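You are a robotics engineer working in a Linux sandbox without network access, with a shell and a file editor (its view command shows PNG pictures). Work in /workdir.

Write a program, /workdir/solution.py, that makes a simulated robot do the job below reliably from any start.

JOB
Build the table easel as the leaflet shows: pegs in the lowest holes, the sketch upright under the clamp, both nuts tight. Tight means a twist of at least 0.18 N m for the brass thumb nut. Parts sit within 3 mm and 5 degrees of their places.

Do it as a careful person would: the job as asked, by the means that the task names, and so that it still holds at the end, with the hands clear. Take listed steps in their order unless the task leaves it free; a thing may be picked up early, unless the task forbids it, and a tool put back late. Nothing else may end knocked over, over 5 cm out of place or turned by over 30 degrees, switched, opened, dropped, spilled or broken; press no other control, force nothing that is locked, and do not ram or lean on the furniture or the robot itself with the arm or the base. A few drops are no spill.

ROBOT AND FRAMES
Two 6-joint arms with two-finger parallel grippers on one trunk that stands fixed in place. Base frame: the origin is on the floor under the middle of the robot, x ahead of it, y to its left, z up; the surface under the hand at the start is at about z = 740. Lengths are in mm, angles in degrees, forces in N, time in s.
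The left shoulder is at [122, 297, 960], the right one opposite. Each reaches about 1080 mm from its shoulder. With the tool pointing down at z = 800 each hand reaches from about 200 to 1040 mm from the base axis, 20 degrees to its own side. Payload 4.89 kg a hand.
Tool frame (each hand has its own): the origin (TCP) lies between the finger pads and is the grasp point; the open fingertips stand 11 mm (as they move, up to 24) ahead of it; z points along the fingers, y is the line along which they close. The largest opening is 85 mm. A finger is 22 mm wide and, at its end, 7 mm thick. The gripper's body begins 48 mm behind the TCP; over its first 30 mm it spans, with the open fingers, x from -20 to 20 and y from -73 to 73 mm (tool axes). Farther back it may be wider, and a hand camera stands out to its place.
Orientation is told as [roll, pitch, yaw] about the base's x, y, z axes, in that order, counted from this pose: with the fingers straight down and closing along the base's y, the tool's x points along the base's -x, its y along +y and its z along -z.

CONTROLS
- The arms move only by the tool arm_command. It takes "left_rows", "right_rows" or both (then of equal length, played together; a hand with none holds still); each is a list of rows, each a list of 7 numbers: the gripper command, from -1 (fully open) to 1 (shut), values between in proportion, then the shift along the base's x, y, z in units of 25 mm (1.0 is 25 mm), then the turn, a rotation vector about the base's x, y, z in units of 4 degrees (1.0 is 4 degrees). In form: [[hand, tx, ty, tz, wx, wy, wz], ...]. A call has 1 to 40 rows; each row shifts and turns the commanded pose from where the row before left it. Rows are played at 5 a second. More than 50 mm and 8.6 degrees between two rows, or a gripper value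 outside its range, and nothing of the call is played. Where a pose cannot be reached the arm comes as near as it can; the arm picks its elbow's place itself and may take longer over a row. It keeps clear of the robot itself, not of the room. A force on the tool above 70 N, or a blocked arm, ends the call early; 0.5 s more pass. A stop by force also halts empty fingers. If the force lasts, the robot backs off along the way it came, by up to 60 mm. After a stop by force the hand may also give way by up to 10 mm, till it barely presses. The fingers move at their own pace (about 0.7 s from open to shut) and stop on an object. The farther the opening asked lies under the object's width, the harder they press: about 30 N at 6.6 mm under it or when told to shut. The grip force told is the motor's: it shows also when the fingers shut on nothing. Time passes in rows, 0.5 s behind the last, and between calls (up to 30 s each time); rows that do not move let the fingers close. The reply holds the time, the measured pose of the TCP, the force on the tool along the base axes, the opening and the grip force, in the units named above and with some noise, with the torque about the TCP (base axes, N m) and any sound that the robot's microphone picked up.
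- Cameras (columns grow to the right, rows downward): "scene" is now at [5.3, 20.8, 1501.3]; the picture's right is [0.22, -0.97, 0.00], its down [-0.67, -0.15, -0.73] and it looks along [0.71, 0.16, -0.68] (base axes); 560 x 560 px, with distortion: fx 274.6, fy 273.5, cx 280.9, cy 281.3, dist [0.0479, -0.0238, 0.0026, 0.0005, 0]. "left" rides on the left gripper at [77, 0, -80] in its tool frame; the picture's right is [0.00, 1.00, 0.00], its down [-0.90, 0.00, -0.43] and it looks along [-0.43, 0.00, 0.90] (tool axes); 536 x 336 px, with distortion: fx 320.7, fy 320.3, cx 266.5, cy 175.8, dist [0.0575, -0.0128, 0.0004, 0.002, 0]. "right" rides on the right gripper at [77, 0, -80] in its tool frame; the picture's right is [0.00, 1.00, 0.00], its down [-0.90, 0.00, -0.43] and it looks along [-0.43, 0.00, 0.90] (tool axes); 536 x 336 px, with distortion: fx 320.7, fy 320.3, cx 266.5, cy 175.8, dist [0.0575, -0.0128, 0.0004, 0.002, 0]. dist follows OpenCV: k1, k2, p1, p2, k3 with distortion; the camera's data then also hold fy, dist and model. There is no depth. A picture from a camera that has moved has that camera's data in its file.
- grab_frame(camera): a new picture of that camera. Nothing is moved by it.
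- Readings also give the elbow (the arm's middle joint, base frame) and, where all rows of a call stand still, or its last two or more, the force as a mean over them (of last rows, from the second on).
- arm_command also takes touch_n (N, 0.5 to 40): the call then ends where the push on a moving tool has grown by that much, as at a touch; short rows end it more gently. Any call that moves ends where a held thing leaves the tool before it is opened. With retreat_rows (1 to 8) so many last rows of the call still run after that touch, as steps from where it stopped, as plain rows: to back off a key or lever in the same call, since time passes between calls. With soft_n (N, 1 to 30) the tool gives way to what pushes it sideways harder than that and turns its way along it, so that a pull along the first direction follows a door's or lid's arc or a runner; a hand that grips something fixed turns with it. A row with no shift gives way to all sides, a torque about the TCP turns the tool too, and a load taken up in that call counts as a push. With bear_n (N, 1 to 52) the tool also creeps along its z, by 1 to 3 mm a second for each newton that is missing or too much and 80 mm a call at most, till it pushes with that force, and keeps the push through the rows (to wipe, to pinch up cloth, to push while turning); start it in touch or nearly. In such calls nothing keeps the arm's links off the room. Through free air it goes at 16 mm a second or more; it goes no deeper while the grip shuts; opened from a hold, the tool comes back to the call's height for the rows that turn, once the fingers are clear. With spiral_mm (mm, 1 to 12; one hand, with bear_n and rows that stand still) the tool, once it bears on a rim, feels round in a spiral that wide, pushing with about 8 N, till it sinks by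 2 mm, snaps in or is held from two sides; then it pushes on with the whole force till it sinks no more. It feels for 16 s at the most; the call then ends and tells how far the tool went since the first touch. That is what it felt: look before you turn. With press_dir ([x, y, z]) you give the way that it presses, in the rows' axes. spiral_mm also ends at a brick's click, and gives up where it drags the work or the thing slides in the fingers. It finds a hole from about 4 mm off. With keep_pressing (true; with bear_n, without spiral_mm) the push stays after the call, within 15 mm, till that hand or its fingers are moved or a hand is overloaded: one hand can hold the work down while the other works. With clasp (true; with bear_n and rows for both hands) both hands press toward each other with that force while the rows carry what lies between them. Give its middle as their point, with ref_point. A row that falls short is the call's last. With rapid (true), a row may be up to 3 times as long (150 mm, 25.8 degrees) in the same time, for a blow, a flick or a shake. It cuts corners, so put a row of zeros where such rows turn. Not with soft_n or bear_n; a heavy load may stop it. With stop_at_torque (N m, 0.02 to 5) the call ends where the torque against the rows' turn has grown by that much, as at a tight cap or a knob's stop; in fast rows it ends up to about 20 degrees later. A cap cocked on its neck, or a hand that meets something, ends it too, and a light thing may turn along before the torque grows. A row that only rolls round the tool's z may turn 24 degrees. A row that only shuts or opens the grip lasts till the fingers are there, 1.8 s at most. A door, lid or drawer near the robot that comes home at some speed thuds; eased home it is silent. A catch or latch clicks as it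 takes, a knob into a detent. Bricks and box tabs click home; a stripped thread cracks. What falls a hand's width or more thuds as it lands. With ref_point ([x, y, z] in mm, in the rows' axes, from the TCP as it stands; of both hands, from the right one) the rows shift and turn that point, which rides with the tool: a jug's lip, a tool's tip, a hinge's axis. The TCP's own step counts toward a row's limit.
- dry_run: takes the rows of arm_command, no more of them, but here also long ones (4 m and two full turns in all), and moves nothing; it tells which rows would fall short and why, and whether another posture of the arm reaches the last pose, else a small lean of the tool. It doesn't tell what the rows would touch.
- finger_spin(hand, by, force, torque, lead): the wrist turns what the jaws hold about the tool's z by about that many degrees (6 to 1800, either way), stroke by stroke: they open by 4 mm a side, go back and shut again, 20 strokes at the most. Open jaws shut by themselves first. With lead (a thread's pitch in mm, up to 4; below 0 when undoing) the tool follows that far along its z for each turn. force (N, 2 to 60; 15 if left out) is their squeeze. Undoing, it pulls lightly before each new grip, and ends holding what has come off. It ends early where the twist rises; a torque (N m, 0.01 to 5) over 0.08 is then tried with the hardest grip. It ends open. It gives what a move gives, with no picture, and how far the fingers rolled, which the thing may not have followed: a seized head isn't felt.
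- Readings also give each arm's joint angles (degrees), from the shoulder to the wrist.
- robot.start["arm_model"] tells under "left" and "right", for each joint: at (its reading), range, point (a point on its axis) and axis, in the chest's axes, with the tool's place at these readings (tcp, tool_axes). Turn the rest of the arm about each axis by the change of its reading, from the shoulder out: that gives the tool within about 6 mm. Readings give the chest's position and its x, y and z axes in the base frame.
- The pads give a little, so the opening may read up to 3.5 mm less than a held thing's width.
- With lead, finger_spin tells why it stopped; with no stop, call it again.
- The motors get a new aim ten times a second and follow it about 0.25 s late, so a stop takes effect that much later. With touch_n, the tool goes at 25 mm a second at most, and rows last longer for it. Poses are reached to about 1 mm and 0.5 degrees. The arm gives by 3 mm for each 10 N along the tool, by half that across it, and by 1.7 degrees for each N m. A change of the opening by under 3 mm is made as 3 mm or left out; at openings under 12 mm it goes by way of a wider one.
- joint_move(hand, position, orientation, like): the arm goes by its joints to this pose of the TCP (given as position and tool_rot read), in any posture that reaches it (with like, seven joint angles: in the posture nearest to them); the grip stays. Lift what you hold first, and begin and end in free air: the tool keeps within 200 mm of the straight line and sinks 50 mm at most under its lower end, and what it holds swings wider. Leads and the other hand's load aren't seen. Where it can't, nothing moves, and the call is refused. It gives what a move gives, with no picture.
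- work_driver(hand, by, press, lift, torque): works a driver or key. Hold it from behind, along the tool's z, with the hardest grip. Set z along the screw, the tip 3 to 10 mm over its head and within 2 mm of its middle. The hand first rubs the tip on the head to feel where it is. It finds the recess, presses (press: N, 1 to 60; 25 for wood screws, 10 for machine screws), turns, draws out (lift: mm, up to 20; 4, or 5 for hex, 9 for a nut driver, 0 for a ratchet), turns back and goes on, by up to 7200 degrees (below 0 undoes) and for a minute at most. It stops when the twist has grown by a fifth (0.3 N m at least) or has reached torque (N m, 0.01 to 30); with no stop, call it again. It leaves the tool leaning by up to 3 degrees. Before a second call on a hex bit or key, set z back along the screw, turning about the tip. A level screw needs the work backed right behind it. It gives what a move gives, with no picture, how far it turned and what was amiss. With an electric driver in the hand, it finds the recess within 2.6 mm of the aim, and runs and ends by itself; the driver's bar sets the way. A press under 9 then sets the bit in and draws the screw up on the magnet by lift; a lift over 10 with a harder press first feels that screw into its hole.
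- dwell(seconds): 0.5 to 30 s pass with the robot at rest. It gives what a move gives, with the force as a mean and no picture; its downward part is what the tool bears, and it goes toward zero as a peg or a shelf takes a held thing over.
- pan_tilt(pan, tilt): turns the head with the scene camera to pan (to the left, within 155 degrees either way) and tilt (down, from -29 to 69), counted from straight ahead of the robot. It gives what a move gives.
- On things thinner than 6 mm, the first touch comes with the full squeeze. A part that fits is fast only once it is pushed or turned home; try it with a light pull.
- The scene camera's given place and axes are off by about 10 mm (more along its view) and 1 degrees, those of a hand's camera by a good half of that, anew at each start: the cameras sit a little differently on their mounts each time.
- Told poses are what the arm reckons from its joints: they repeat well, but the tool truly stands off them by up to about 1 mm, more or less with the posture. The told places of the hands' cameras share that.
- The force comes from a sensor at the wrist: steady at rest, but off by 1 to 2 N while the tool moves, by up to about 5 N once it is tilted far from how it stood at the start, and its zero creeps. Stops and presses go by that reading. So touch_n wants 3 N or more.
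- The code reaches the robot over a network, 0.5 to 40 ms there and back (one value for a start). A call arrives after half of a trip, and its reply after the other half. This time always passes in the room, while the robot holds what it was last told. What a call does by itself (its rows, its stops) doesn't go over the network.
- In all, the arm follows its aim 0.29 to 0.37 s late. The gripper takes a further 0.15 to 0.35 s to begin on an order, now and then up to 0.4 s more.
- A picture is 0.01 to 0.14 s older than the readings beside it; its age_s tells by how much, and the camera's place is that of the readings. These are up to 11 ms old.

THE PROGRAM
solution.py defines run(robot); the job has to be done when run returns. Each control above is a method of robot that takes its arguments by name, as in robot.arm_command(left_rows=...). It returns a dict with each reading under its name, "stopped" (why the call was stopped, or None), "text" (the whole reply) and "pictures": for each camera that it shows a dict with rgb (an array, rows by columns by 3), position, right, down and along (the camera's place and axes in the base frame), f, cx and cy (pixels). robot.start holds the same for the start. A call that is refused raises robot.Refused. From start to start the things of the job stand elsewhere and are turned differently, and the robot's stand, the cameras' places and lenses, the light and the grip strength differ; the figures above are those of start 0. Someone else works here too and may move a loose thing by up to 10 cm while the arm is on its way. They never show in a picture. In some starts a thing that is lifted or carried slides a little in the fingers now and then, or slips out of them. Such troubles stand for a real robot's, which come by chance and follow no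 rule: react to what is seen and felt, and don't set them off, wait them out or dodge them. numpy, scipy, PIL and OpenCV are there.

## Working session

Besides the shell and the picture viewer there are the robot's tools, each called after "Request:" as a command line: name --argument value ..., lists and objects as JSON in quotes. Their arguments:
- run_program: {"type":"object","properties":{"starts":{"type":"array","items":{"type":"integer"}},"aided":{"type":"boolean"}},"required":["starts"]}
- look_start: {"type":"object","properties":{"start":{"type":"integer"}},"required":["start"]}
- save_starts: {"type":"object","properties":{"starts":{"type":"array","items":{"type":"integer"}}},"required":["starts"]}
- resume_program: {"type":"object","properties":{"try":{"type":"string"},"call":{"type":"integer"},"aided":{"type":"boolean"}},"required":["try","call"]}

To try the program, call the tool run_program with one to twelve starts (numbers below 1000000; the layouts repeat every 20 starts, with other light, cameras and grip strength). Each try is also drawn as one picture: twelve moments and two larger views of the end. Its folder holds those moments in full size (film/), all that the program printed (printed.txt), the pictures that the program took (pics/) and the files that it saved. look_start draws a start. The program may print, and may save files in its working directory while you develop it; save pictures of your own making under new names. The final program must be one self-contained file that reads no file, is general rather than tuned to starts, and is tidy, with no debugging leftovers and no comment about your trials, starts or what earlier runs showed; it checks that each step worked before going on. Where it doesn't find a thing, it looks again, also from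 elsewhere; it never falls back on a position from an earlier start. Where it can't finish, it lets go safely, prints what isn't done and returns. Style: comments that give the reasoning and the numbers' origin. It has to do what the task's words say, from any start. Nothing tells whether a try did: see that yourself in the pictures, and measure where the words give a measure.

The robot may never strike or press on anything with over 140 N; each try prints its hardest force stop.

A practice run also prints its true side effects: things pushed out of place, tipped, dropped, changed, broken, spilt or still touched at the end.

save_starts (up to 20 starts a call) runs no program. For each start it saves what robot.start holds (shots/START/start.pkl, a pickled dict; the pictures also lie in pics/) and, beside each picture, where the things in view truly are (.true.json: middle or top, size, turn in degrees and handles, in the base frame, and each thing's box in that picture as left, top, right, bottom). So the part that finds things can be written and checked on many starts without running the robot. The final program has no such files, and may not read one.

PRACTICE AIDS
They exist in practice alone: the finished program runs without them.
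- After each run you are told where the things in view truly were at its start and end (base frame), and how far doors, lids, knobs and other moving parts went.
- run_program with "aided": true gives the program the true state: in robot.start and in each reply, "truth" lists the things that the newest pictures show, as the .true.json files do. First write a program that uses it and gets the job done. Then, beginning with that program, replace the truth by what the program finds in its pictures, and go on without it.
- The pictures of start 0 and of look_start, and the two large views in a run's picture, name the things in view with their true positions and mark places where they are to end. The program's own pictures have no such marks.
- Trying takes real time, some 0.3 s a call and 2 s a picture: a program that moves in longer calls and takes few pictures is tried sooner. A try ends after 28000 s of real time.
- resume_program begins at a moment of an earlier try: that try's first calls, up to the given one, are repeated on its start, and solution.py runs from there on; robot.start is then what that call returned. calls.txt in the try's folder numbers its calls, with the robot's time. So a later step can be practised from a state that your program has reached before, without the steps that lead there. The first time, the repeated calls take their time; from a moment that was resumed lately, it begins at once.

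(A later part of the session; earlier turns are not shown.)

```bash
cd /workdir/dev; cat p7_sight.py p8_hands.py
```

```text
# ---------------------------------------------------------------------------
# Finding things: by colour in a plan of the table, then exactly by their edges.
# ---------------------------------------------------------------------------
TEAL, GREY, WOOD, DARK, BRASS, UNKNOWN = range(6)
# How far a resting thing's pose may be off, in mm and degrees. From afar, its height is better
# taken from what it lies on; close up, the arm's own error of up to 1 mm shows in it.
FROM_AFAR = (10, 10, 1e-3, 1e-3, 1e-3, 5)
CLOSE_UP = (10, 10, 0.7, 1e-3, 1e-3, 5)

# Kind: colour, the heights it may lie at, and the ways it can rest. The first of each is
# how the kit is laid out; the others count once the thing has fallen or is missed.
# Big things come first, as what they cover is left out of the search for the next.
LOOKS = {
    "base": (WOOD, [0], [shift()]),
    "leaflet": (GREY, [0], [shift()]),
    "canvas": (GREY, [8, 0], [shift(), rx(90), rx(-90)]),
    "block": (DARK, [0], [shift()]),
    "ledge": (WOOD, [0], [shift(), rx(173), rx(90), rx(-90)]),
    "clamp": (WOOD, [0], [shift(), FLIP, rx(90), rx(-90)]),
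    "upright": (WOOD, [0], [ry(90) @ rz(90), ry(90)]),
    "rail": (WOOD, [0], [shift(), rx(90)]),
    "cup": (GREY, [0], [shift(), FLIP, ry(90)]),
    "nut": (BRASS, [20, 0], [shift(), FLIP]),
    "washer": (BRASS, [28, 19, 0], [shift()]),
    "peg": (DARK, [0, PLATE], [shift(), ry(90)]),
}


def colours(view):
    """Each pixel's colour class. Against the table top, the first two tints are about
    (0.32, 0) for white and steel, (0.52, -0.33) for beech, (0.56, -0.22) for walnut and
    (0.58, -0.8) for brass; beech is lighter than the table and walnut darker."""
    red, blue, light = np.moveaxis(view.tints() - view.arm.teal, 2, 0)
    bare = np.hypot(red, blue) < 0.1
    light = light - (np.median(light[bare]) if bare.mean() > 0.03 else 0)     # the exposure follows the view
    # Where red is overexposed, the other two tints have to tell what is not table.
    red = np.where((view.rgb[..., 0] > 250) & ((blue < -0.15) | (light > 0.25)), np.maximum(red, 0.4), red)
    warm = (red > 0.2) & (blue < -0.22 * red)
    return np.select([view.blind, warm & (blue < -0.55), warm & (light > -0.15), warm, red > 0.18],
                     [UNKNOWN, BRASS, WOOD, DARK, GREY], TEAL).astype(np.uint8)


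def share(traces):
    """The share of the edge points that have a step within a pixel."""
    miss = np.concatenate([t.miss for t in traces])
    return (np.abs(miss) < 1).sum() / (len(miss) + 3)


def fit(views, things, pivot, sigma, screens=(), reaches=(8, 4, 2.5)):
    """The move, along and about the pivot's axes, that lays the things on their edges
    together, and the share of the edges that are then met."""
    def move(x):
        return pivot @ twist(x) @ inv(pivot)

    pairs = list(itertools.product(views, things))
    x, traces = adjust([(v, t.shape, [*screens, *(s for o in things if o is not t for s in o.solids())]) for v, t in pairs],
                       lambda x: [inv(v.pose) @ move(x) @ t.pose for v, t in pairs], sigma, reaches)
    return move(x), share(traces)


def sketch_seen(views, pose):
    """From -1 to 1: whether the canvas's front shows the yellow lemons over the blue band.
    Its edges look the same from all sides, so this tells its front and its top."""
    votes = []
    for view in views:
        if unit(apply(inv(pose), view.pose[:3, 3]))[1] < -0.2:
            blue = view.tints()[..., 1] - view.arm.teal[1]
            for xs, z, low, high in (((-35, -20, 15, 30), 52, -9, -0.4), ((-80, -70, 70, 80), 9, 0.15, 9)):
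                uv = view.project(apply(pose, [(x, -8, z) for x in xs]))
                votes += [low < blue[int(v), int(u)] < high for u, v in uv[view.shows(uv)]]
    return (2 * sum(votes) - len(votes)) / (len(votes) + 2)


def figure(kind, rest):
    """A resting thing from above: its pose under the middle of its biggest solid's top,
    and that top's length, width and height."""
    if kind == "leaflet":       # it slopes, so only the strip along its foot is at one height
        return shift(0, -20, 0), 425, 40, 10
    solids = placed(SHAPES[kind], rest)
    floor = min(corners(*s)[:, 2].min() for s in solids)
    points = corners(*max(solids, key=lambda s: round(np.prod(s[1]))))
    length, width = np.ptp(points[:, :2], axis=0)
    if kind in ROUND and abs(rest[2, 2]) > 0.9:     # from the inscribed square to one of equal area
        length = width = 1.26 * width
    return moved(rest, [*-points[:, :2].mean(0), -floor]), length, width, points[:, 2].max() - floor


class Plan:
    """The table from above, pieced together from several views."""
    CELL = 2.0
    XS, YS = np.arange(300, 1260, CELL), np.arange(-760, 840, CELL)

    def __init__(self, views, table):
        self.views, self.table = views, table
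        self.labels = [colours(v) for v in views]
        # The table top is the hull of the biggest teal patch; all beside it is left out.
        patches, n = ndimage.label(ndimage.binary_opening(self.layer({TEAL: 1}, 0) > 0.5, iterations=3))
        if not n:
            raise Trouble("the table is not in view")
        cells = np.argwhere(patches == 1 + np.bincount(patches.ravel())[1:].argmax())
        self.top = cv2.convexHull(cells.astype(np.int32))[:, 0] * self.CELL + [self.XS[0], self.YS[0]]
        for view, label in zip(views, self.labels):
            hits = view.at_height(np.indices(label.shape[::-1]).T, table)
            label[(inset(self.top, hits[:, :2]) < 0).reshape(label.shape)] = UNKNOWN

    def layer(self, worth, height):
        """For each cell at that height, the mean worth of the colours that the views show."""
        worth = np.array([worth.get(colour, 0) for colour in range(UNKNOWN + 1)], np.float32)
        coarse = [axis.reshape(-1, 8).mean(1) for axis in (self.XS, self.YS)]
        grid = np.stack(np.meshgrid(*coarse, self.table + height, indexing="ij"), -1).reshape(-1, 3)
        votes, seen = 0.0, 0.0
        for view, label in zip(self.views, self.labels):
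            uv = view.project(grid).astype(np.float32).reshape(len(coarse[0]), -1, 2)
            cells = cv2.remap(label, cv2.resize(uv, (len(self.YS), len(self.XS))), None, cv2.INTER_NEAREST,
                              borderValue=UNKNOWN)
            votes, seen = votes + worth[cells], seen + (cells != UNKNOWN)
        return (votes / (seen + 0.2)).astype(np.float32)

    def search(self, colour, length, width, height):
        """Up to four places where a patch of that colour and size stands out from a 6 mm band
        round it, each with a score that is 1 for a full patch on the bare table."""
        layer = self.layer({TEAL: -0.5, DARK: -0.5 * (colour == BRASS), colour: 0.5}, height)
        space = min(2 + 0.1 * width, 8)
        sizes = [tuple(int((s + 2 * g) / self.CELL) | 1 for s in (width, length)) for g in (0, space, space + 6)]
        areas = np.prod(sizes, axis=1).astype(np.float32)
        side = int(np.hypot(*layer.shape))
        peaks = []
        for yaw in np.arange(0, 180, 4) if length > 1.3 * width else [0]:
            M = cv2.getRotationMatrix2D((layer.shape[1] / 2, layer.shape[0] / 2), -yaw, 1)
            M[:, 2] += (side - np.array(layer.shape[::-1])) / 2
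            turned = cv2.warpAffine(layer, M, (side, side))
            inner, middle, outer = (cv2.boxFilter(turned, -1, s, normalize=False) for s in sizes)
            scores = inner / areas[0] - (outer - middle) / (areas[2] - areas[1])
            for _ in range(4):
                _, score, _, at = cv2.minMaxLoc(scores)
                cv2.circle(scores, at, sizes[1][0], -1, -1)
                j, i = cv2.invertAffineTransform(M) @ [*at, 1]
                peaks.append((score, shift(self.XS[0] + i * self.CELL, self.YS[0] + j * self.CELL, self.table) @ rz(yaw)))
        peaks.sort(key=lambda peak: -peak[0])
        kept = []
        for score, place in peaks:
            if score > max(0.12, 0.75 * peaks[0][0]) and all(gap(place, other)[0] > 0.5 * length for _, other in kept):
                kept.append((score, place))
        return kept[:4]

    def candidates(self, kind, anywhere):
        """Likely poses of a thing: the patch's score and place, and the pose under it."""
        colour, heights, rests = LOOKS[kind]
        for lift, rest in itertools.product(*([heights, rests] if anywhere else [heights[:1], rests[:1]])):
            under, length, width, height = figure(kind, rest)
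            for score, place in self.search(colour, length, width, lift + height):
                for yaw in (0, 180) if length > 1.3 * width else [0]:
                    yield score, place @ rz(yaw) @ shift(0, 0, lift), under

    def find(self, kind, screens, anywhere=False):
        """The best candidate's merit, from 0 to 1, and its pose."""
        best = 0, None
        for score, place, under in self.candidates(kind, anywhere):
            move, edges = fit(self.views, [Thing(kind, place @ under)], place, FROM_AFAR, screens)
            pose = move @ place @ under
            merit = np.sqrt(score * edges) + (0.2 * sketch_seen(self.views, pose) if kind == "canvas" else 0)
            best = max(best, (merit, pose), key=lambda found: found[0])
        return best

    def brass(self, pose):
        """How much of a 12 mm square, 6 mm over the pose, shows brass."""
        i, j = ((pose[:2, 3] - [self.XS[0], self.YS[0]]) / self.CELL).astype(int)
        return self.layer({BRASS: 1}, pose[2, 3] + 6 - self.table)[i - 3:i + 4, j - 3:j + 4].mean()

    def strike_out(self, thing):
        """Leave out of further searches what a found thing accounts for."""
        for view, label in zip(self.views, self.labels):
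            own = True if thing.kind in ("leaflet", "canvas", "holder", "cup") else label == LOOKS[thing.kind][0]
            label[view.covered(thing.solids(), 3) & own] = UNKNOWN


def inset(polygon, points):
    """How far each point lies inside a convex polygon that runs anticlockwise."""
    inward = unit(np.roll(polygon, -1, 0) - polygon)[:, ::-1] * [-1, 1]
    return (points @ inward.T - (polygon * inward).sum(1)).min(1)


def calibrate(arm, views, base, screens=()):
    """Measure the camera's mount and the base's pose together from views of the base, and
    in a second round also from the finger pads, which tie the camera to the TCP. Each view
    may be off by the arm's own error: 0.5 mm and 0.1 degrees. Returns the base's pose and
    the share of its edges that were met."""
    for reaches in ((20, 14, 8, 4, 2.5), (5, 2.5, 2.5)):
        pads = [copy.copy(v) for v in views if len(reaches) == 3]
        for view in pads:
            view.blind = np.zeros_like(view.blind)

        def base_at(x):
            return base @ shift(*x[6:9]) @ rz(x[9])

        def poses(x):
            camera = arm.mount @ twist(x[:6])
            return [inv(v.tool @ twist(slip) @ camera) @ base_at(x)
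                    for v, slip in zip(views, x[10:].reshape(-1, 6))] + [inv(camera)] * len(pads)

        sightings = [(v, SHAPES["base"], screens) for v in views]
        sightings += [(v, pad_shape(v.width), ()) for v in pads]
        sigma = [5, 5, 8, 0.8, 0.8, 0.8, 10, 10, 1.5, 3] + [0.5, 0.5, 0.5, 0.1, 0.1, 0.1] * len(views)
        x, traces = adjust(sightings, poses, sigma, reaches)
        base, arm.mount = base_at(x), arm.mount @ twist(x[:6])
        for view in views:
            view.hang()
    return base, share(traces[:len(views)])


# ---------------------------------------------------------------------------
# Taking things and setting them down.
# ---------------------------------------------------------------------------
HOVER = 55.0        # the hand stops this high over a grip, where its camera sees the thing
ENOUGH, AMPLE = 4.0, 14.0       # clearances: the least that is taken, and the most that counts


class Grip:
    """The tool's pose in a thing's frame.

    The fingers come down the floor's z and close along its y; their lowest corner ends at
    its origin. lean tips the hand about the closing line, above 0 with the camera up. cant
    tips it sideways, which gains 4 mm of reach a degree; the thing then rights itself
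    between the pads. cost says how much less the grip is liked, in mm of clearance.
    """

    def __init__(self, floor, width, lean, cant, cost):
        lean_lift, cant_lift = np.abs(np.sin(np.radians([lean, cant]))) * [11, width / 2 + 12]
        tips = floor @ shift(0, 0, lean_lift + cant_lift)
        hand = DOWN @ ry(lean) @ shift(0, 0, -tip_reach(width))
        self.tool, self.entry = tips @ hand, tips @ rx(cant) @ hand
        self.width, self.cost = width, cost
        self.builds = cost < 10     # the dearer ones only serve to bring a thing nearer


def all_round(step):
    return [rz(a) for a in range(0, 360, step)]


@functools.lru_cache(maxsize=None)
def grips(kind):
    """The fingertips stay 1.5 mm over what a thing lies on."""
    def plain(floor, width, cost=0, cants=(0, -8, 8)):
        return [(floor @ way, width, lean, cant, cost + abs(lean) / 8 + abs(cant) / 2)
                for way in all_round(180) for lean in (0, -18, 18, -35, 35) for cant in cants]

    def along_post(z, half):
        return shift(0, half - 1.5, z) @ rx(90) @ rz(90)

    table = {
        "base": plain(SOCKETS @ shift(0, 0, -29), 38, cants=[0]),
        # The hand leans towards the stud, so that it is above the foot when the upright
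        # stands, and the camera sees the foot. The less it leans, the lower it must hold.
        "upright": [(rz(a) @ along_post(z, half), width, lean, 0, cost)
                    for a, half, width in ((0, 8, 22), (90, 11, 16))
                    for z, lean, cost in ((96, 52, 0), (82, 40, 1), (70, 28, 3))]
        + plain(along_post(120, 8), 22, 10) + plain(rz(90) @ along_post(120, 11), 16, 10),
        # Leaning, the hand is above the peg's axis at the hole, with the camera looking down on it.
        "peg": [(shift(6, 0, 23), 13.8, -22, 0, 0), (shift(5, 0, 22), 13.8, -40, 0, 3),
                (shift(0.3, 0, 21), 13.8, -62, 0, 6), (shift(0, 0, 24), 13.8, 0, 0, 10),
                (shift(-5, 0, 22), 13.8, 40, 0, 10), (shift(5.4, 0, 30) @ ry(-90), 13.8, 0, 0, 10)],
        # The hand cannot pass between the uprights, so it holds the ledge outside them.
        "ledge": [(shift(86 * side, -9, 1.5) @ rz(90 - 90 * side * np.sign(lean)), 50, lean, 0, cost)
                  for side in (-1, 1) for lean, cost in ((48, 0), (58, 2), (-38, 4))] + plain(shift(0, -9, 1.5), 50, 10),
        "canvas": plain(shift(0, 0, CANVAS[2] - 26), CANVAS[1], cants=[0]),
        "clamp": plain(shift(0, -9, -3.5), 50),
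        "rail": plain(shift(0, 0, 1.5), 24),
        # The fingers pass the washer on both sides of its ridge. Leaning, the pads take it
        # near their lower corners.
        "washer": [(shift(0, 0, -3), 21, 0, 0, 0), (shift(-5, 0, -4), 21, 22, 0, 2), (shift(5, 0, -4), 21, -22, 0, 3)],
        "nut": [(shift(0, 0, 2), 26.5, 0, 0, 0), (shift(0, 0, 2), 26.5, 25, 0, 10)],
        "cup": [(shift(0, 0, 22), 47, lean, 0, abs(lean) / 3) for lean in (0, -15, 15)],
    }
    return [Grip(way @ floor, *rest) for floor, *rest in table[kind] for way in likenesses(kind)]


def likenesses(kind):
    """The turns after which a thing is as before."""
    return all_round(15 if kind == "washer" else 30 if kind in ROUND else 180 if kind in ("upright", "rail") else 360)


Hold = collections.namedtuple("Hold", "merit arm grip opening place source", defaults=[None] * 3)


class Hands(Room):
    def park(self, arm):
        if gap(arm.aim, arm.rest)[0] > 20:
            self.travel(arm, arm.rest)

    def loose(self, kind=None):
        return [t for t in self.things if t.place is None and t.kind in ([kind] if kind else MOVABLE)]

    def holds(self, thing, pose, among=None, but=()):
        """The ways to take a thing that rests at the pose, or to set it down there, best
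        first; among: only these ways. Wide fingers forgive more, narrow ones fit in gaps."""
        found = []
        for arm in self.arms:
            obstacles = self.obstacles(arm, [thing, *but], [self.other(arm).rest])
            choice = [Hold(-g.cost, arm, g) for g in grips(thing.kind)] if among is None else among
            for hold in (h for h in choice if h.arm is arm):
                poses = [moved(pose @ hold.grip.entry, (0, 0, dz)) for dz in (0, 25, HOVER)]
                if poses[0][2, 2] > -0.4 or self.room_along(arm, poses[:1], obstacles, hold.grip.width, close=True) < ENOUGH:
                    continue
                options = []
                for spare, cost in ((22, 0), (14, 2), (9, 5)):
                    width = hold.grip.width + spare
                    room = self.room_along(arm, poses, obstacles, width, close=True, enough=ENOUGH)
                    if room >= ENOUGH:
                        options.append((min(room, AMPLE) - cost + self.ease(arm, poses[2]), width))
                    if room == -np.inf or room >= AMPLE:
                        break
                if options:
                    merit, width = max(options)
                    found.append(hold._replace(merit=hold.merit + merit - AMPLE, opening=min(width, hold.opening or 85)))
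        return sorted(found, key=lambda hold: -hold.merit)

    @staticmethod
    def ease(arm, T):
        """0 for a pose well inside the joints' ranges and on the arm's own side, else less."""
        return min(arm.slack(arm.posture(T)[0]) - 30, 0) / 6 + min(arm.sign * T[1, 3], 0) / 100

    def free_spots(self, thing, keep_off=()):
        """Poses in which the thing could rest as it does now, with 25 mm of bare table round
        it; those in easy reach and near to it come first."""
        here = thing.middle()
        lowered = moved(thing.pose, (-here[0], -here[1], self.table - thing.outline()[:, 2].min()))
        taken = [t.footprint() for t in self.things if t is not thing] + list(keep_off)
        grid = sorted(itertools.product(range(420, 860, 30), range(-540, 570, 30)),
                      key=lambda p: abs(p[0] - 600) + 0.3 * abs(abs(p[1]) - 250) + 0.3 * np.hypot(*(p - here[:2])))
        for (x, y), yaw in itertools.product(grid, (0, 180, 90, -90, 45, -45, 135, -135)):
            trial = Thing(thing.kind, shift(x, y) @ rz(yaw) @ lowered)
            patch = trial.footprint(25)
            if inset(self.top, cv2.boxPoints(patch)).min() > 10 and not any(overlap(patch, t) for t in taken):
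                yield trial.pose

    def shift_to(self, thing, spots, wanted=None):
        """Move a thing to the first of the spots that a hand can take it to, and where
        wanted(pose) holds."""
        first = self.holds(thing, thing.pose)
        for spot in itertools.islice(spots if first else (), 400):
            holds = self.holds(thing, spot, first)
            if holds and (wanted is None or wanted(spot)):
                self.take(thing, holds[0])
                self.set_down(holds[0].arm, spot)
                return True
        return False

    def sight(self, arm, thing):
        """Find a resting thing exactly in a new picture."""
        view = arm.look()
        move, edges = fit([view], [thing], shift(*thing.middle()), CLOSE_UP, self.solids([thing]), (14, 8, 4, 2.5))
        log("sight", thing.kind, untwist(inv(shift(*thing.middle())) @ move @ shift(*thing.middle())), edges)  #DEV
        shot("sight_" + thing.kind, view, [Thing(thing.kind, move @ thing.pose)], self.solids([thing]))  #DEV
        if edges < 0.5:
            raise Trouble("the %s is not where it was" % thing.kind)
        thing.pose = move @ thing.pose

    def take(self, thing, hold):
        arm, grip = hold.arm, hold.grip
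        log("take", thing.kind, arm.side, "merit %.1f cost %.1f opening %d" % (hold.merit, grip.cost, hold.opening))  #DEV
        self.park(self.other(arm))
        arm.opening = hold.opening
        self.travel(arm, moved(thing.pose @ grip.entry, (0, 0, HOVER)))
        self.sight(arm, thing)
        target = thing.pose @ grip.entry
        arm.way_out = moved(target, (0, 0, HOVER))
        arm.play(between(arm.aim, moved(target, (0, 0, HOVER - 5))) + between(arm.way_out, target, 5)[1:], touch_n=5)
        log("  down", untwist(inv(target) @ arm.pose), arm.force, arm.reply["stopped"], extra(arm))  #DEV
        off = untwist(inv(target) @ arm.pose)
        if np.linalg.norm(off[:3]) > 3.5:
            raise Trouble("the fingers met something on the way down to the " + thing.kind)
        arm.jaws(0)
        log("  shut", untwist(inv(target) @ arm.pose), arm.width, arm.squeeze, arm.force)  #DEV
        if not -3.5 < arm.width - grip.width < 2:
            arm.jaws(hold.opening)
            raise Trouble("the fingers did not close on the " + thing.kind)
        # The pads centre and square the thing; only a miss in their own plane remains.
        arm.gripped = thing.held = inv(grip.tool @ twist(off * [1, 0, 1, 0, 1, 0]))
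        arm.load, arm.hold = thing, hold._replace(source=thing.pose)
        if arm.line(arm.way_out, 12):
            raise Trouble("the %s did not come up" % thing.kind)
        arm.way_out = None

    def in_hand(self, arm, view):
        """Measure how the load lies between the pads. The camera sees their plane edge-on, so
        it tells the load's tilt to 2 degrees only and its depth to 1.5 mm. The grip tells more,
        as the load rested level at a known height, unless the picture shows that it has slid."""
        thing = arm.load
        if arm.width < arm.hold.grip.width - 3.5:
            arm.lost = True
            raise Trouble("the %s has slipped out of the fingers" % thing.kind)
        screens = self.solids([thing])
        up = (arm.gripped @ inv(arm.hold.source))[:3, 2]
        pads = arm.pose @ shift(0, 0, 12) @ ry(np.degrees(np.arctan2(up[0], up[2])))

        def trial(sigma, slide=(0, 0, 0)):
            pose = pads @ shift(slide[0], 0, slide[1]) @ ry(slide[2]) @ inv(pads) @ arm.pose @ arm.gripped
            move, edges = fit([view], [Thing(thing.kind, pose)], pads, sigma, screens, (12, 6, 3, 2.5))
            return edges, move @ pose

        edges, pose = trial((1.5, 0.3, 0.25, 0.1, 0.08, 0.2))
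        slides = [(0, 0, 0)] + [size * step for size in (-12, -6, 6, 12) for step in np.eye(3)]
        best, slid = max((trial((3, 0.3, 3, 0.2, 4, 0.2), slide) for slide in slides), key=lambda found: found[0])
        log("  in hand", untwist(inv(pads) @ pose @ inv(arm.pose @ arm.gripped) @ pads), edges, "loose", untwist(inv(pads) @ slid @ inv(arm.pose @ arm.gripped) @ pads)[[0, 2, 4]], best)  #DEV
        if best > max(edges + 0.15, 0.5):
            log("  SLID")  #DEV
            pose = slid
            arm.gripped = inv(arm.pose) @ slid
        thing.held = inv(arm.pose) @ pose

    def let_go(self, arm, way_out, spare=12):
        arm.jaws(arm.hold.grip.width + spare)
        self.solids()
        arm.load.held = None
        arm.load, arm.way_out = None, way_out
        arm.line(way_out, 12)
        arm.way_out = None

    def set_down(self, arm, spot):
        thing = arm.load
        self.travel(arm, moved(spot @ inv(thing.held), (0, 0, HOVER - 15)))
        self.in_hand(arm, arm.look())
        target = spot @ inv(thing.held)
        arm.way_out = moved(target, (0, 0, HOVER))
        arm.play(between(arm.aim, moved(target, (0, 0, 25)), 8) + between(moved(target, (0, 0, 25)), moved(target, (0, 0, 4)), 4)
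                 + between(moved(target, (0, 0, 4)), moved(target, (0, 0, -6)), 1), touch_n=4)
        log("  set down", arm.pose[:3, 3] - target[:3, 3], arm.force, arm.reply["stopped"])  #DEV
        if arm.pose[2, 3] > target[2, 3] + 6:
            raise Trouble("the %s met something on the way down" % thing.kind)
        self.let_go(arm, arm.way_out)


def overlap(a, b):
    return cv2.rotatedRectangleIntersection(a, b)[0] > 0
```

```bash
cd /workdir/dev; sed -n 1,300p p9_job.py
```

```text
# ---------------------------------------------------------------------------
# The job.
# ---------------------------------------------------------------------------
# The leaflet's steps: each part, and its place in the base's frame.
STEPS = [("upright", FEET @ shift(side * SPAN)) for side in (1, -1)]
STEPS += [("peg", EASEL @ shift(side * SPAN, 8, LOW_HOLE) @ rx(90)) for side in (1, -1)]
STEPS += [("ledge", EASEL @ shift(0, 0, LEDGE_Z)),
          ("canvas", EASEL @ shift(0, -16.5, LEDGE_Z + BOARD)),
          ("clamp", EASEL @ shift(0, 0, LEDGE_Z + BOARD + CANVAS[2])),
          ("rail", EASEL @ shift(0, 0, POST))]
STEPS += [(kind, EASEL @ shift(side * SPAN, 0, POST + BOARD + z)) for kind, z in (("washer", 0), ("nut", 2)) for side in (-1, 1)]
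STEPS += [("cup", RECESS @ shift(0, 0, -11))]
COUNTS = collections.Counter(kind for kind, _ in STEPS)
MOVABLE = list(COUNTS)
LIGHT = ("upright", "peg", "ledge", "clamp", "rail", "cup")     # these may be laid aside
RETREAT = 45.0      # how far the hand backs straight off a seated part

# How a part goes home along its own z. gates: how far from its place it must pass a rim, the
# first where it meets its mates; stop: how far from its place the fingers must leave it;
# push: the force that shows that it is home, in N; looks: where it is held while the camera
# measures the mates, as (lengthwise, towards the front, over the first gate). A board hides
# what is under it, so it is held aside, and lengthwise once so that the far stud shows too.
Fitting = collections.namedtuple("Fitting", "gates stop push looks")
FITTINGS = {
    "upright": Fitting([SOCKET_DEPTH], 0, 20, [(0, 0, 25), (0, 0, 5)]),
    "peg": Fitting([16], 0, 26, [(0, 0, 25), (0, 0, 5)]),
    "ledge": Fitting([STUD_TIP - LEDGE_Z, POST - LEDGE_Z], 0, 5, [(0, 42, 25)]),
    "canvas": Fitting([6], 0, 3, [(0, 15, 25)]),
    "clamp": Fitting([49, 21, 6], 0, 6, [(0, 55, 25), (70, 55, 25)]),
    "rail": Fitting([STUD_TIP - POST], 0, 6, [(0, 40, 25), (70, 40, 25)]),
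    "washer": Fitting([10], 5.3, 3, [(0, 0, 27), (0, 25, 14), (0, -25, 14)]),
    "nut": Fitting([8], 5.3, 3, [(0, 0, 27), (0, 25, 14), (0, -25, 14)]),
    "cup": Fitting([11, 7], 0, 9, [(0, 0, 40)]),
}
# Where a part is tried again when it lands on a rim, in mm from the first aim. The narrowest
# lead-in, a stud's, catches it from 1.2 mm off, so these leave no gaps.
PROBES = [(0, 0)] + [(1.9 * np.cos(a), 1.9 * np.sin(a)) for a in np.radians([0, 180, 60, 240, 120, 300])]

# The camera's x, y (to the arm's own side) and height over the table, the tool's pitch and
# yaw, and the opening. Together the two arms' views cover the table from several sides.
SURVEY = [(560, 420, 540, 15, 0, 85), (730, 400, 500, -5, 0, 50), (780, 440, 450, 5, -75, 85),
          (680, 90, 490, -5, 0, 85), (540, 70, 520, 15, 0, 50), (620, 40, 450, 5, 70, 85)]
# Close views of the base: the tool's pitch and yaw, the distance and the opening.
CLOSE_UPS = [(0, 0, 400, 85), (-25, 70, 330, 60), (-30, 0, 280, 85), (-10, -45, 360, 60), (10, -90, 400, 85)]


class Job(Hands):
    base = None

    def built(self, kinds=None):
        return [t for t in self.things if t.place is not None and (kinds is None or t.kind in kinds)]

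    def move_easel(self, move):
        for thing in self.built():
            thing.pose = move @ thing.pose

    # -- Looking ------------------------------------------------------------
    def tour(self, round_number):
        """Views of the whole table; each further round takes them from other places. What
        stands there may be unknown, so the arms stay over the canvas and the leaflet."""
        unknown = [Thing("unknown", shift(x, 0, self.table), plain_shape((depth, 1600, height)))
                   for x, depth, height in ((600, 400, 140), (1100, 640, 275))]
        self.things += unknown
        dx, dy, dyaw = ((0, 0, 0), (-50, 70, 25), (20, -70, -25))[round_number % 3]
        views = []
        try:
            for arm in self.arms:
                self.park(self.other(arm))
                for x, y, height, pitch, yaw, arm.opening in SURVEY:
                    tool = rz(arm.sign * (yaw + dyaw)) @ ry(pitch) @ DOWN
                    eye = np.array([x + dx, arm.sign * (y + dy), self.table + height])
                    views += self.view_from(arm, moved(tool, eye - (tool @ CAMERA)[:3, 3]))
        finally:
            self.things = [t for t in self.things if t not in unknown]
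        return views

    def view_from(self, arm, tool):
        """A list of one view, or of none if the arm cannot get there."""
        poses = self.route(arm, tool)
        return [] if poses is None or arm.play(poses) else [arm.look()]

    def first_sight(self, views):
        """Learn the table's tints, and the cameras' mounts from the base, which way round
        ever its edges fit best."""
        for arm in self.arms:
            # The table top is the least red thing in view, and fills about half of it.
            tints = np.vstack([v.tints()[~v.blind & (v.rgb[..., 0] < 250)] for v in views if v.arm is arm])
            arm.teal = np.median(tints[tints[:, 0] < np.percentile(tints[:, 0], 15) + 0.1], 0)

        def best(arm, guesses):
            results = []
            for guess in guesses:
                arm.mount = CAMERA
                results.append((*calibrate(arm, [v for v in views if v.arm is arm], guess), arm.mount))
            return max(results, key=lambda result: result[1], default=(None, 0, CAMERA))

        # A camera that sees little of the base may settle on wrong edges, so it starts once
        # more from where the other one has found it.
        guesses = [place @ under for _, place, under in Plan(views, self.table).candidates("base", False)]
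        results = [best(arm, guesses) for arm in self.arms]
        surer = max(results, key=lambda result: result[1])
        results = [result if result is surer else max(result, best(arm, surer[:1]), key=lambda result: result[1])
                   for arm, result in zip(self.arms, results)] if guesses else results
        log("first sight", min(r[1] for r in results), [(untwist(inv(CAMERA) @ m), b[2, 3], e) for b, e, m in results])  #DEV
        if min(edges for _, edges, _ in results) < 0.65 or gap(results[0][0], results[1][0])[0] > 10:
            raise Trouble("the base is not in sight")
        for arm, (_, _, mount) in zip(self.arms, results):
            arm.mount = mount
        for view in views:
            view.hang()
        self.table = np.mean([base[2, 3] for base, _, _ in results])
        self.base = Thing("base", surer[0])
        self.base.place = shift()
        self.things = [self.base]

    def survey(self, round_number):
        """Find the easel and all loose things anew."""
        views = self.tour(round_number)
        if self.base is None:
            self.first_sight(views)
        plan = Plan(views, self.table)
        if self.top is None:
            self.top = plan.top
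        self.things = self.built()
        guesses = [self.base.pose] + [place @ under for _, place, under in plan.candidates("base", False)]
        fits = []
        for guess in guesses:
            parts = [Thing(t.kind, guess @ t.place) for t in self.things]
            move, edges = fit(views, parts, guess, FROM_AFAR, (), (14, 8, 4, 2.5))
            fits.append((edges, move @ guess))
        edges, pose = max(fits, key=lambda found: found[0])
        if edges < 0.4:
            raise Trouble("the easel is not in sight")
        self.move_easel(pose @ inv(self.base.pose))
        for thing in self.things:
            plan.strike_out(thing)

        def add(kind, pose):
            self.things.append(Thing(kind, pose))
            plan.strike_out(self.things[-1])

        def missing(kind):
            return COUNTS.get(kind, 1) - sum(t.kind == kind for t in self.things)

        for kind in LOOKS:
            for _ in range(missing(kind)):
                merit, pose = plan.find(kind, self.solids())
                if merit < 0.6 and kind in MOVABLE:
                    merit, pose = plan.find(kind, self.solids(), anywhere=True)
                log("  found", kind, "%.2f" % merit, pose is not None and (pose[:3, 3], round(heading(pose[:3, 0]))))  #DEV
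                if merit < 0.45:
                    break
                add(kind, pose)
                if kind == "canvas" and pose[2, 3] > self.table + 4 and pose[2, 2] > 0.9:
                    add("holder", moved(pose, (0, 0, -8)))
                if kind == "block":
                    self.things[-1].pose = block = max((pose, pose @ rz(180)), key=lambda T: sum(
                        plan.brass(T @ seat) for seat in SEATS["nut"] + SEATS["washer"]))
                    for small, seats in SEATS.items():
                        for seat in seats:
                            part = Thing(small, block @ seat)
                            move, edges = fit(views, [part], part.pose, (2, 2, 1e-3, 1e-3, 1e-3, 1e-3), self.solids())
                            log("  seat", small, edges, plan.brass(part.pose))  #DEV
                            if missing(small) and (edges > 0.7 if small == "peg" else plan.brass(part.pose) > 0.35):
                                add(small, move @ part.pose)

    def measure(self):
        """Close views of the base fix each camera's mount more exactly than the far ones."""
        centre, heights = apply(self.base.pose, (0, 0, 30)), []
        for arm in self.arms:
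            self.park(self.other(arm))
            views = []
            for pitch, yaw, distance, arm.opening in CLOSE_UPS:
                tool = rz(-arm.sign * yaw) @ ry(pitch) @ DOWN
                views += self.view_from(arm, moved(tool, centre - apply(tool @ CAMERA, (0, 0, distance))))
            mount = arm.mount
            pose, edges = calibrate(arm, views, self.base.pose, self.solids([self.base]))
            log("measure", arm.side, len(views), edges, untwist(inv(CAMERA) @ arm.mount), pose[:3, 3], heading(pose[:3, 0]))  #DEV
            if edges < 0.6:
                arm.mount = mount
                raise Trouble("the base is not where it was")
            self.base.pose = pose
            heights.append(pose[2, 3])
        for thing in self.things:
            thing.pose = moved(thing.pose, (0, 0, np.mean(heights) - (pose[2, 3] if thing is self.base else self.table)))
        self.table = np.mean(heights)

    # -- Planning -----------------------------------------------------------
    def station(self, goal, tool, fitting, look=(0, 0, 25)):
        """The tool's pose for one of a fitting's looks; tool is its pose in the part's frame."""
        lengthwise, aside, height = look
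        T = goal @ shift(0, 0, fitting.gates[0] + height) @ tool
        front = T[:3, 1] * (-1 if T[:3, 1] @ self.base.pose[:3, 1] > 0 else 1)
        return moved(T, aside * front + lengthwise * np.cross(T[:3, 1], goal[:3, 2]))

    def seatings(self, thing, place):
        """The arms and grips that can seat a thing, each with its best turn of the place."""
        fitting = FITTINGS[thing.kind]
        found = {}
        for arm in self.arms:
            obstacles = self.obstacles(arm, [thing], [self.other(arm).rest])

            def merit(goal, grip):
                way_in = [self.station(goal, grip.tool, fitting, fitting.looks[0])]
                way_in += [goal @ shift(0, 0, h) @ grip.tool for h in np.linspace(fitting.gates[0] + 8, fitting.stop, 4)]
                # A peg is seen best, and the hand is highest, with the camera straight above it.
                if way_in[0][2, 2] > -0.3 or (thing.kind == "peg" and abs(way_in[0][2, 1]) > 0.2):
                    return -np.inf
                room = self.room_along(arm, way_in, obstacles, grip.width, close=True, enough=ENOUGH)
                if room >= ENOUGH:
                    way_out = [way_in[-1] @ shift(0, 0, -d) for d in (0, 20, RETREAT)]
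                    room = min(room, self.room_along(arm, way_out, obstacles, grip.width + 12, close=True))
                return min(room, AMPLE) - AMPLE + self.ease(arm, way_in[0]) if room >= ENOUGH else -np.inf

            known = {}      # many pairs of grip and turn put the tool in the same pose
            for grip, way in itertools.product((g for g in grips(thing.kind) if g.builds), likenesses(thing.kind)):
                key = ((way @ grip.tool).round(3) + 0).tobytes()
                if key not in known:
                    known[key] = merit(self.base.pose @ place @ way, grip)
                if known[key] - grip.cost > found.get((arm, grip), [-np.inf])[0]:
                    found[arm, grip] = Hold(known[key] - grip.cost, arm, grip, None, place @ way)
        return list(found.values())

    def best_way(self, kind, place):
        """The holds that can seat a part of that kind; and the best of them that can also
        take one where it lies, or None, with that part."""
        if not self.loose(kind):
            raise Trouble("no %s is in sight" % kind)
        among = self.seatings(self.loose(kind)[0], place)
        options = [(hold, thing) for thing in self.loose(kind) for hold in self.holds(thing, thing.pose, among)]
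        return among, *max(options, key=lambda option: option[0].merit, default=(None, self.loose(kind)[0]))

    def rehearse(self, base_pose, skip=()):
        """Go through the steps in thought, with the base at that pose. Yields for each the
        room as it will then be and the result of best_way. The skipped things are left out."""
        stage = copy.copy(self)
        stage.base = Thing("base", base_pose)
        stage.things = [stage.base] + [t for t in self.things if t is not self.base and t not in skip]
        for kind, place in STEPS:
            if stage.loose(kind):
                among, hold, thing = stage.best_way(kind, place)
                yield stage, among, hold, thing
                stage.things.remove(thing)
            stage.things.append(Thing(kind, base_pose @ place))
            stage.things[-1].place = place

    def base_spot(self):
        """Where to build: facing the robot and about 600 mm ahead, as the arms hardly reach
        the nuts beyond 700. Costs are in mm from there. Parts in the way can be laid aside;
        the block, the canvas and the leaflet stay where they are."""
        others = [(t, t.footprint()) for t in self.things if t is not self.base]
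        wishes = [(shift(x, y, self.table) @ rz(yaw - 90), 0) for x in range(540, 730, 10)
                  for y in range(-160, 170, 10) for yaw in range(-30, 31, 10)] + [(self.base.pose, -60)]
        options = []
        for pose, cost in wishes:
            x, y, askew = pose[0, 3], pose[1, 3], abs(wrap(heading(pose[:3, 0]) + 90))
            cost += 0.5 * abs(x - 600) + 2 * max(x - 680, 0) + 0.2 * abs(y) + 0.5 * askew + 5 * max(askew - 30, 0)
            patch = Thing("base", pose).footprint(0 if pose is self.base.pose else 15)
            in_way = [t for t, other in others if overlap(patch, other)]
            if inset(self.top, cv2.boxPoints(patch)).min() > 0 and all(t.kind in LIGHT for t in in_way):
                options.append((cost + 40 * len(in_way), pose, in_way))
        best, tried = (np.inf, None, None), []
        for cost, pose, in_way in sorted(options, key=lambda option: option[0]):
            if cost >= best[0] or len(tried) == 14:
                break
            if all(distance + 2 * angle > 45 for distance, angle in (gap(pose, other) for other in tried)):
                tried.append(pose)
                for _, among, hold, thing in self.rehearse(pose, in_way):
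                    # A washer laid on the bare table is hard to take up again.
                    cost += 4 * max(-hold.merit - 6, 0) if hold else 50 if among and thing.kind != "washer" else 250
                    if cost >= best[0]:
                        break
                log("  spot", pose[:2, 3], round(heading(pose[:3, 0]) + 90), len(in_way), cost, thing.kind)  #DEV
                best = min(best, (cost, pose, in_way), key=lambda option: option[0])
        if best[1] is None:
            raise Trouble("there is no room for the base")
        return best[1:]

    def place_base(self):
        pose, in_way = self.base_spot()
        for thing in in_way:
            if not self.shift_to(thing, self.free_spots(thing, [Thing("base", pose).footprint(40)])):
                raise Trouble("the %s cannot be laid aside" % thing.kind)
        if pose is not self.base.pose and not self.shift_to(self.base, [pose]):
            raise Trouble("the base cannot be moved")

    def prepare(self):
        """Move what the growing easel would bar from the hands, while it can still be had."""
        for stage, among, hold, thing in self.rehearse(self.base.pose):
            if hold is None and not stage.holds(thing, thing.pose):
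                self.shift_to(thing, self.free_spots(thing, [self.base.footprint(40)]),
                              lambda spot: stage.holds(thing, spot, among))

    # -- Building -----------------------------------------------------------
    def build(self, kind, place):
        """Fetch a part and seat it. One that no grip takes straight there is first laid
        down where one does, or freed of a neighbour."""
        keep_off = [self.base.footprint(40)]
```

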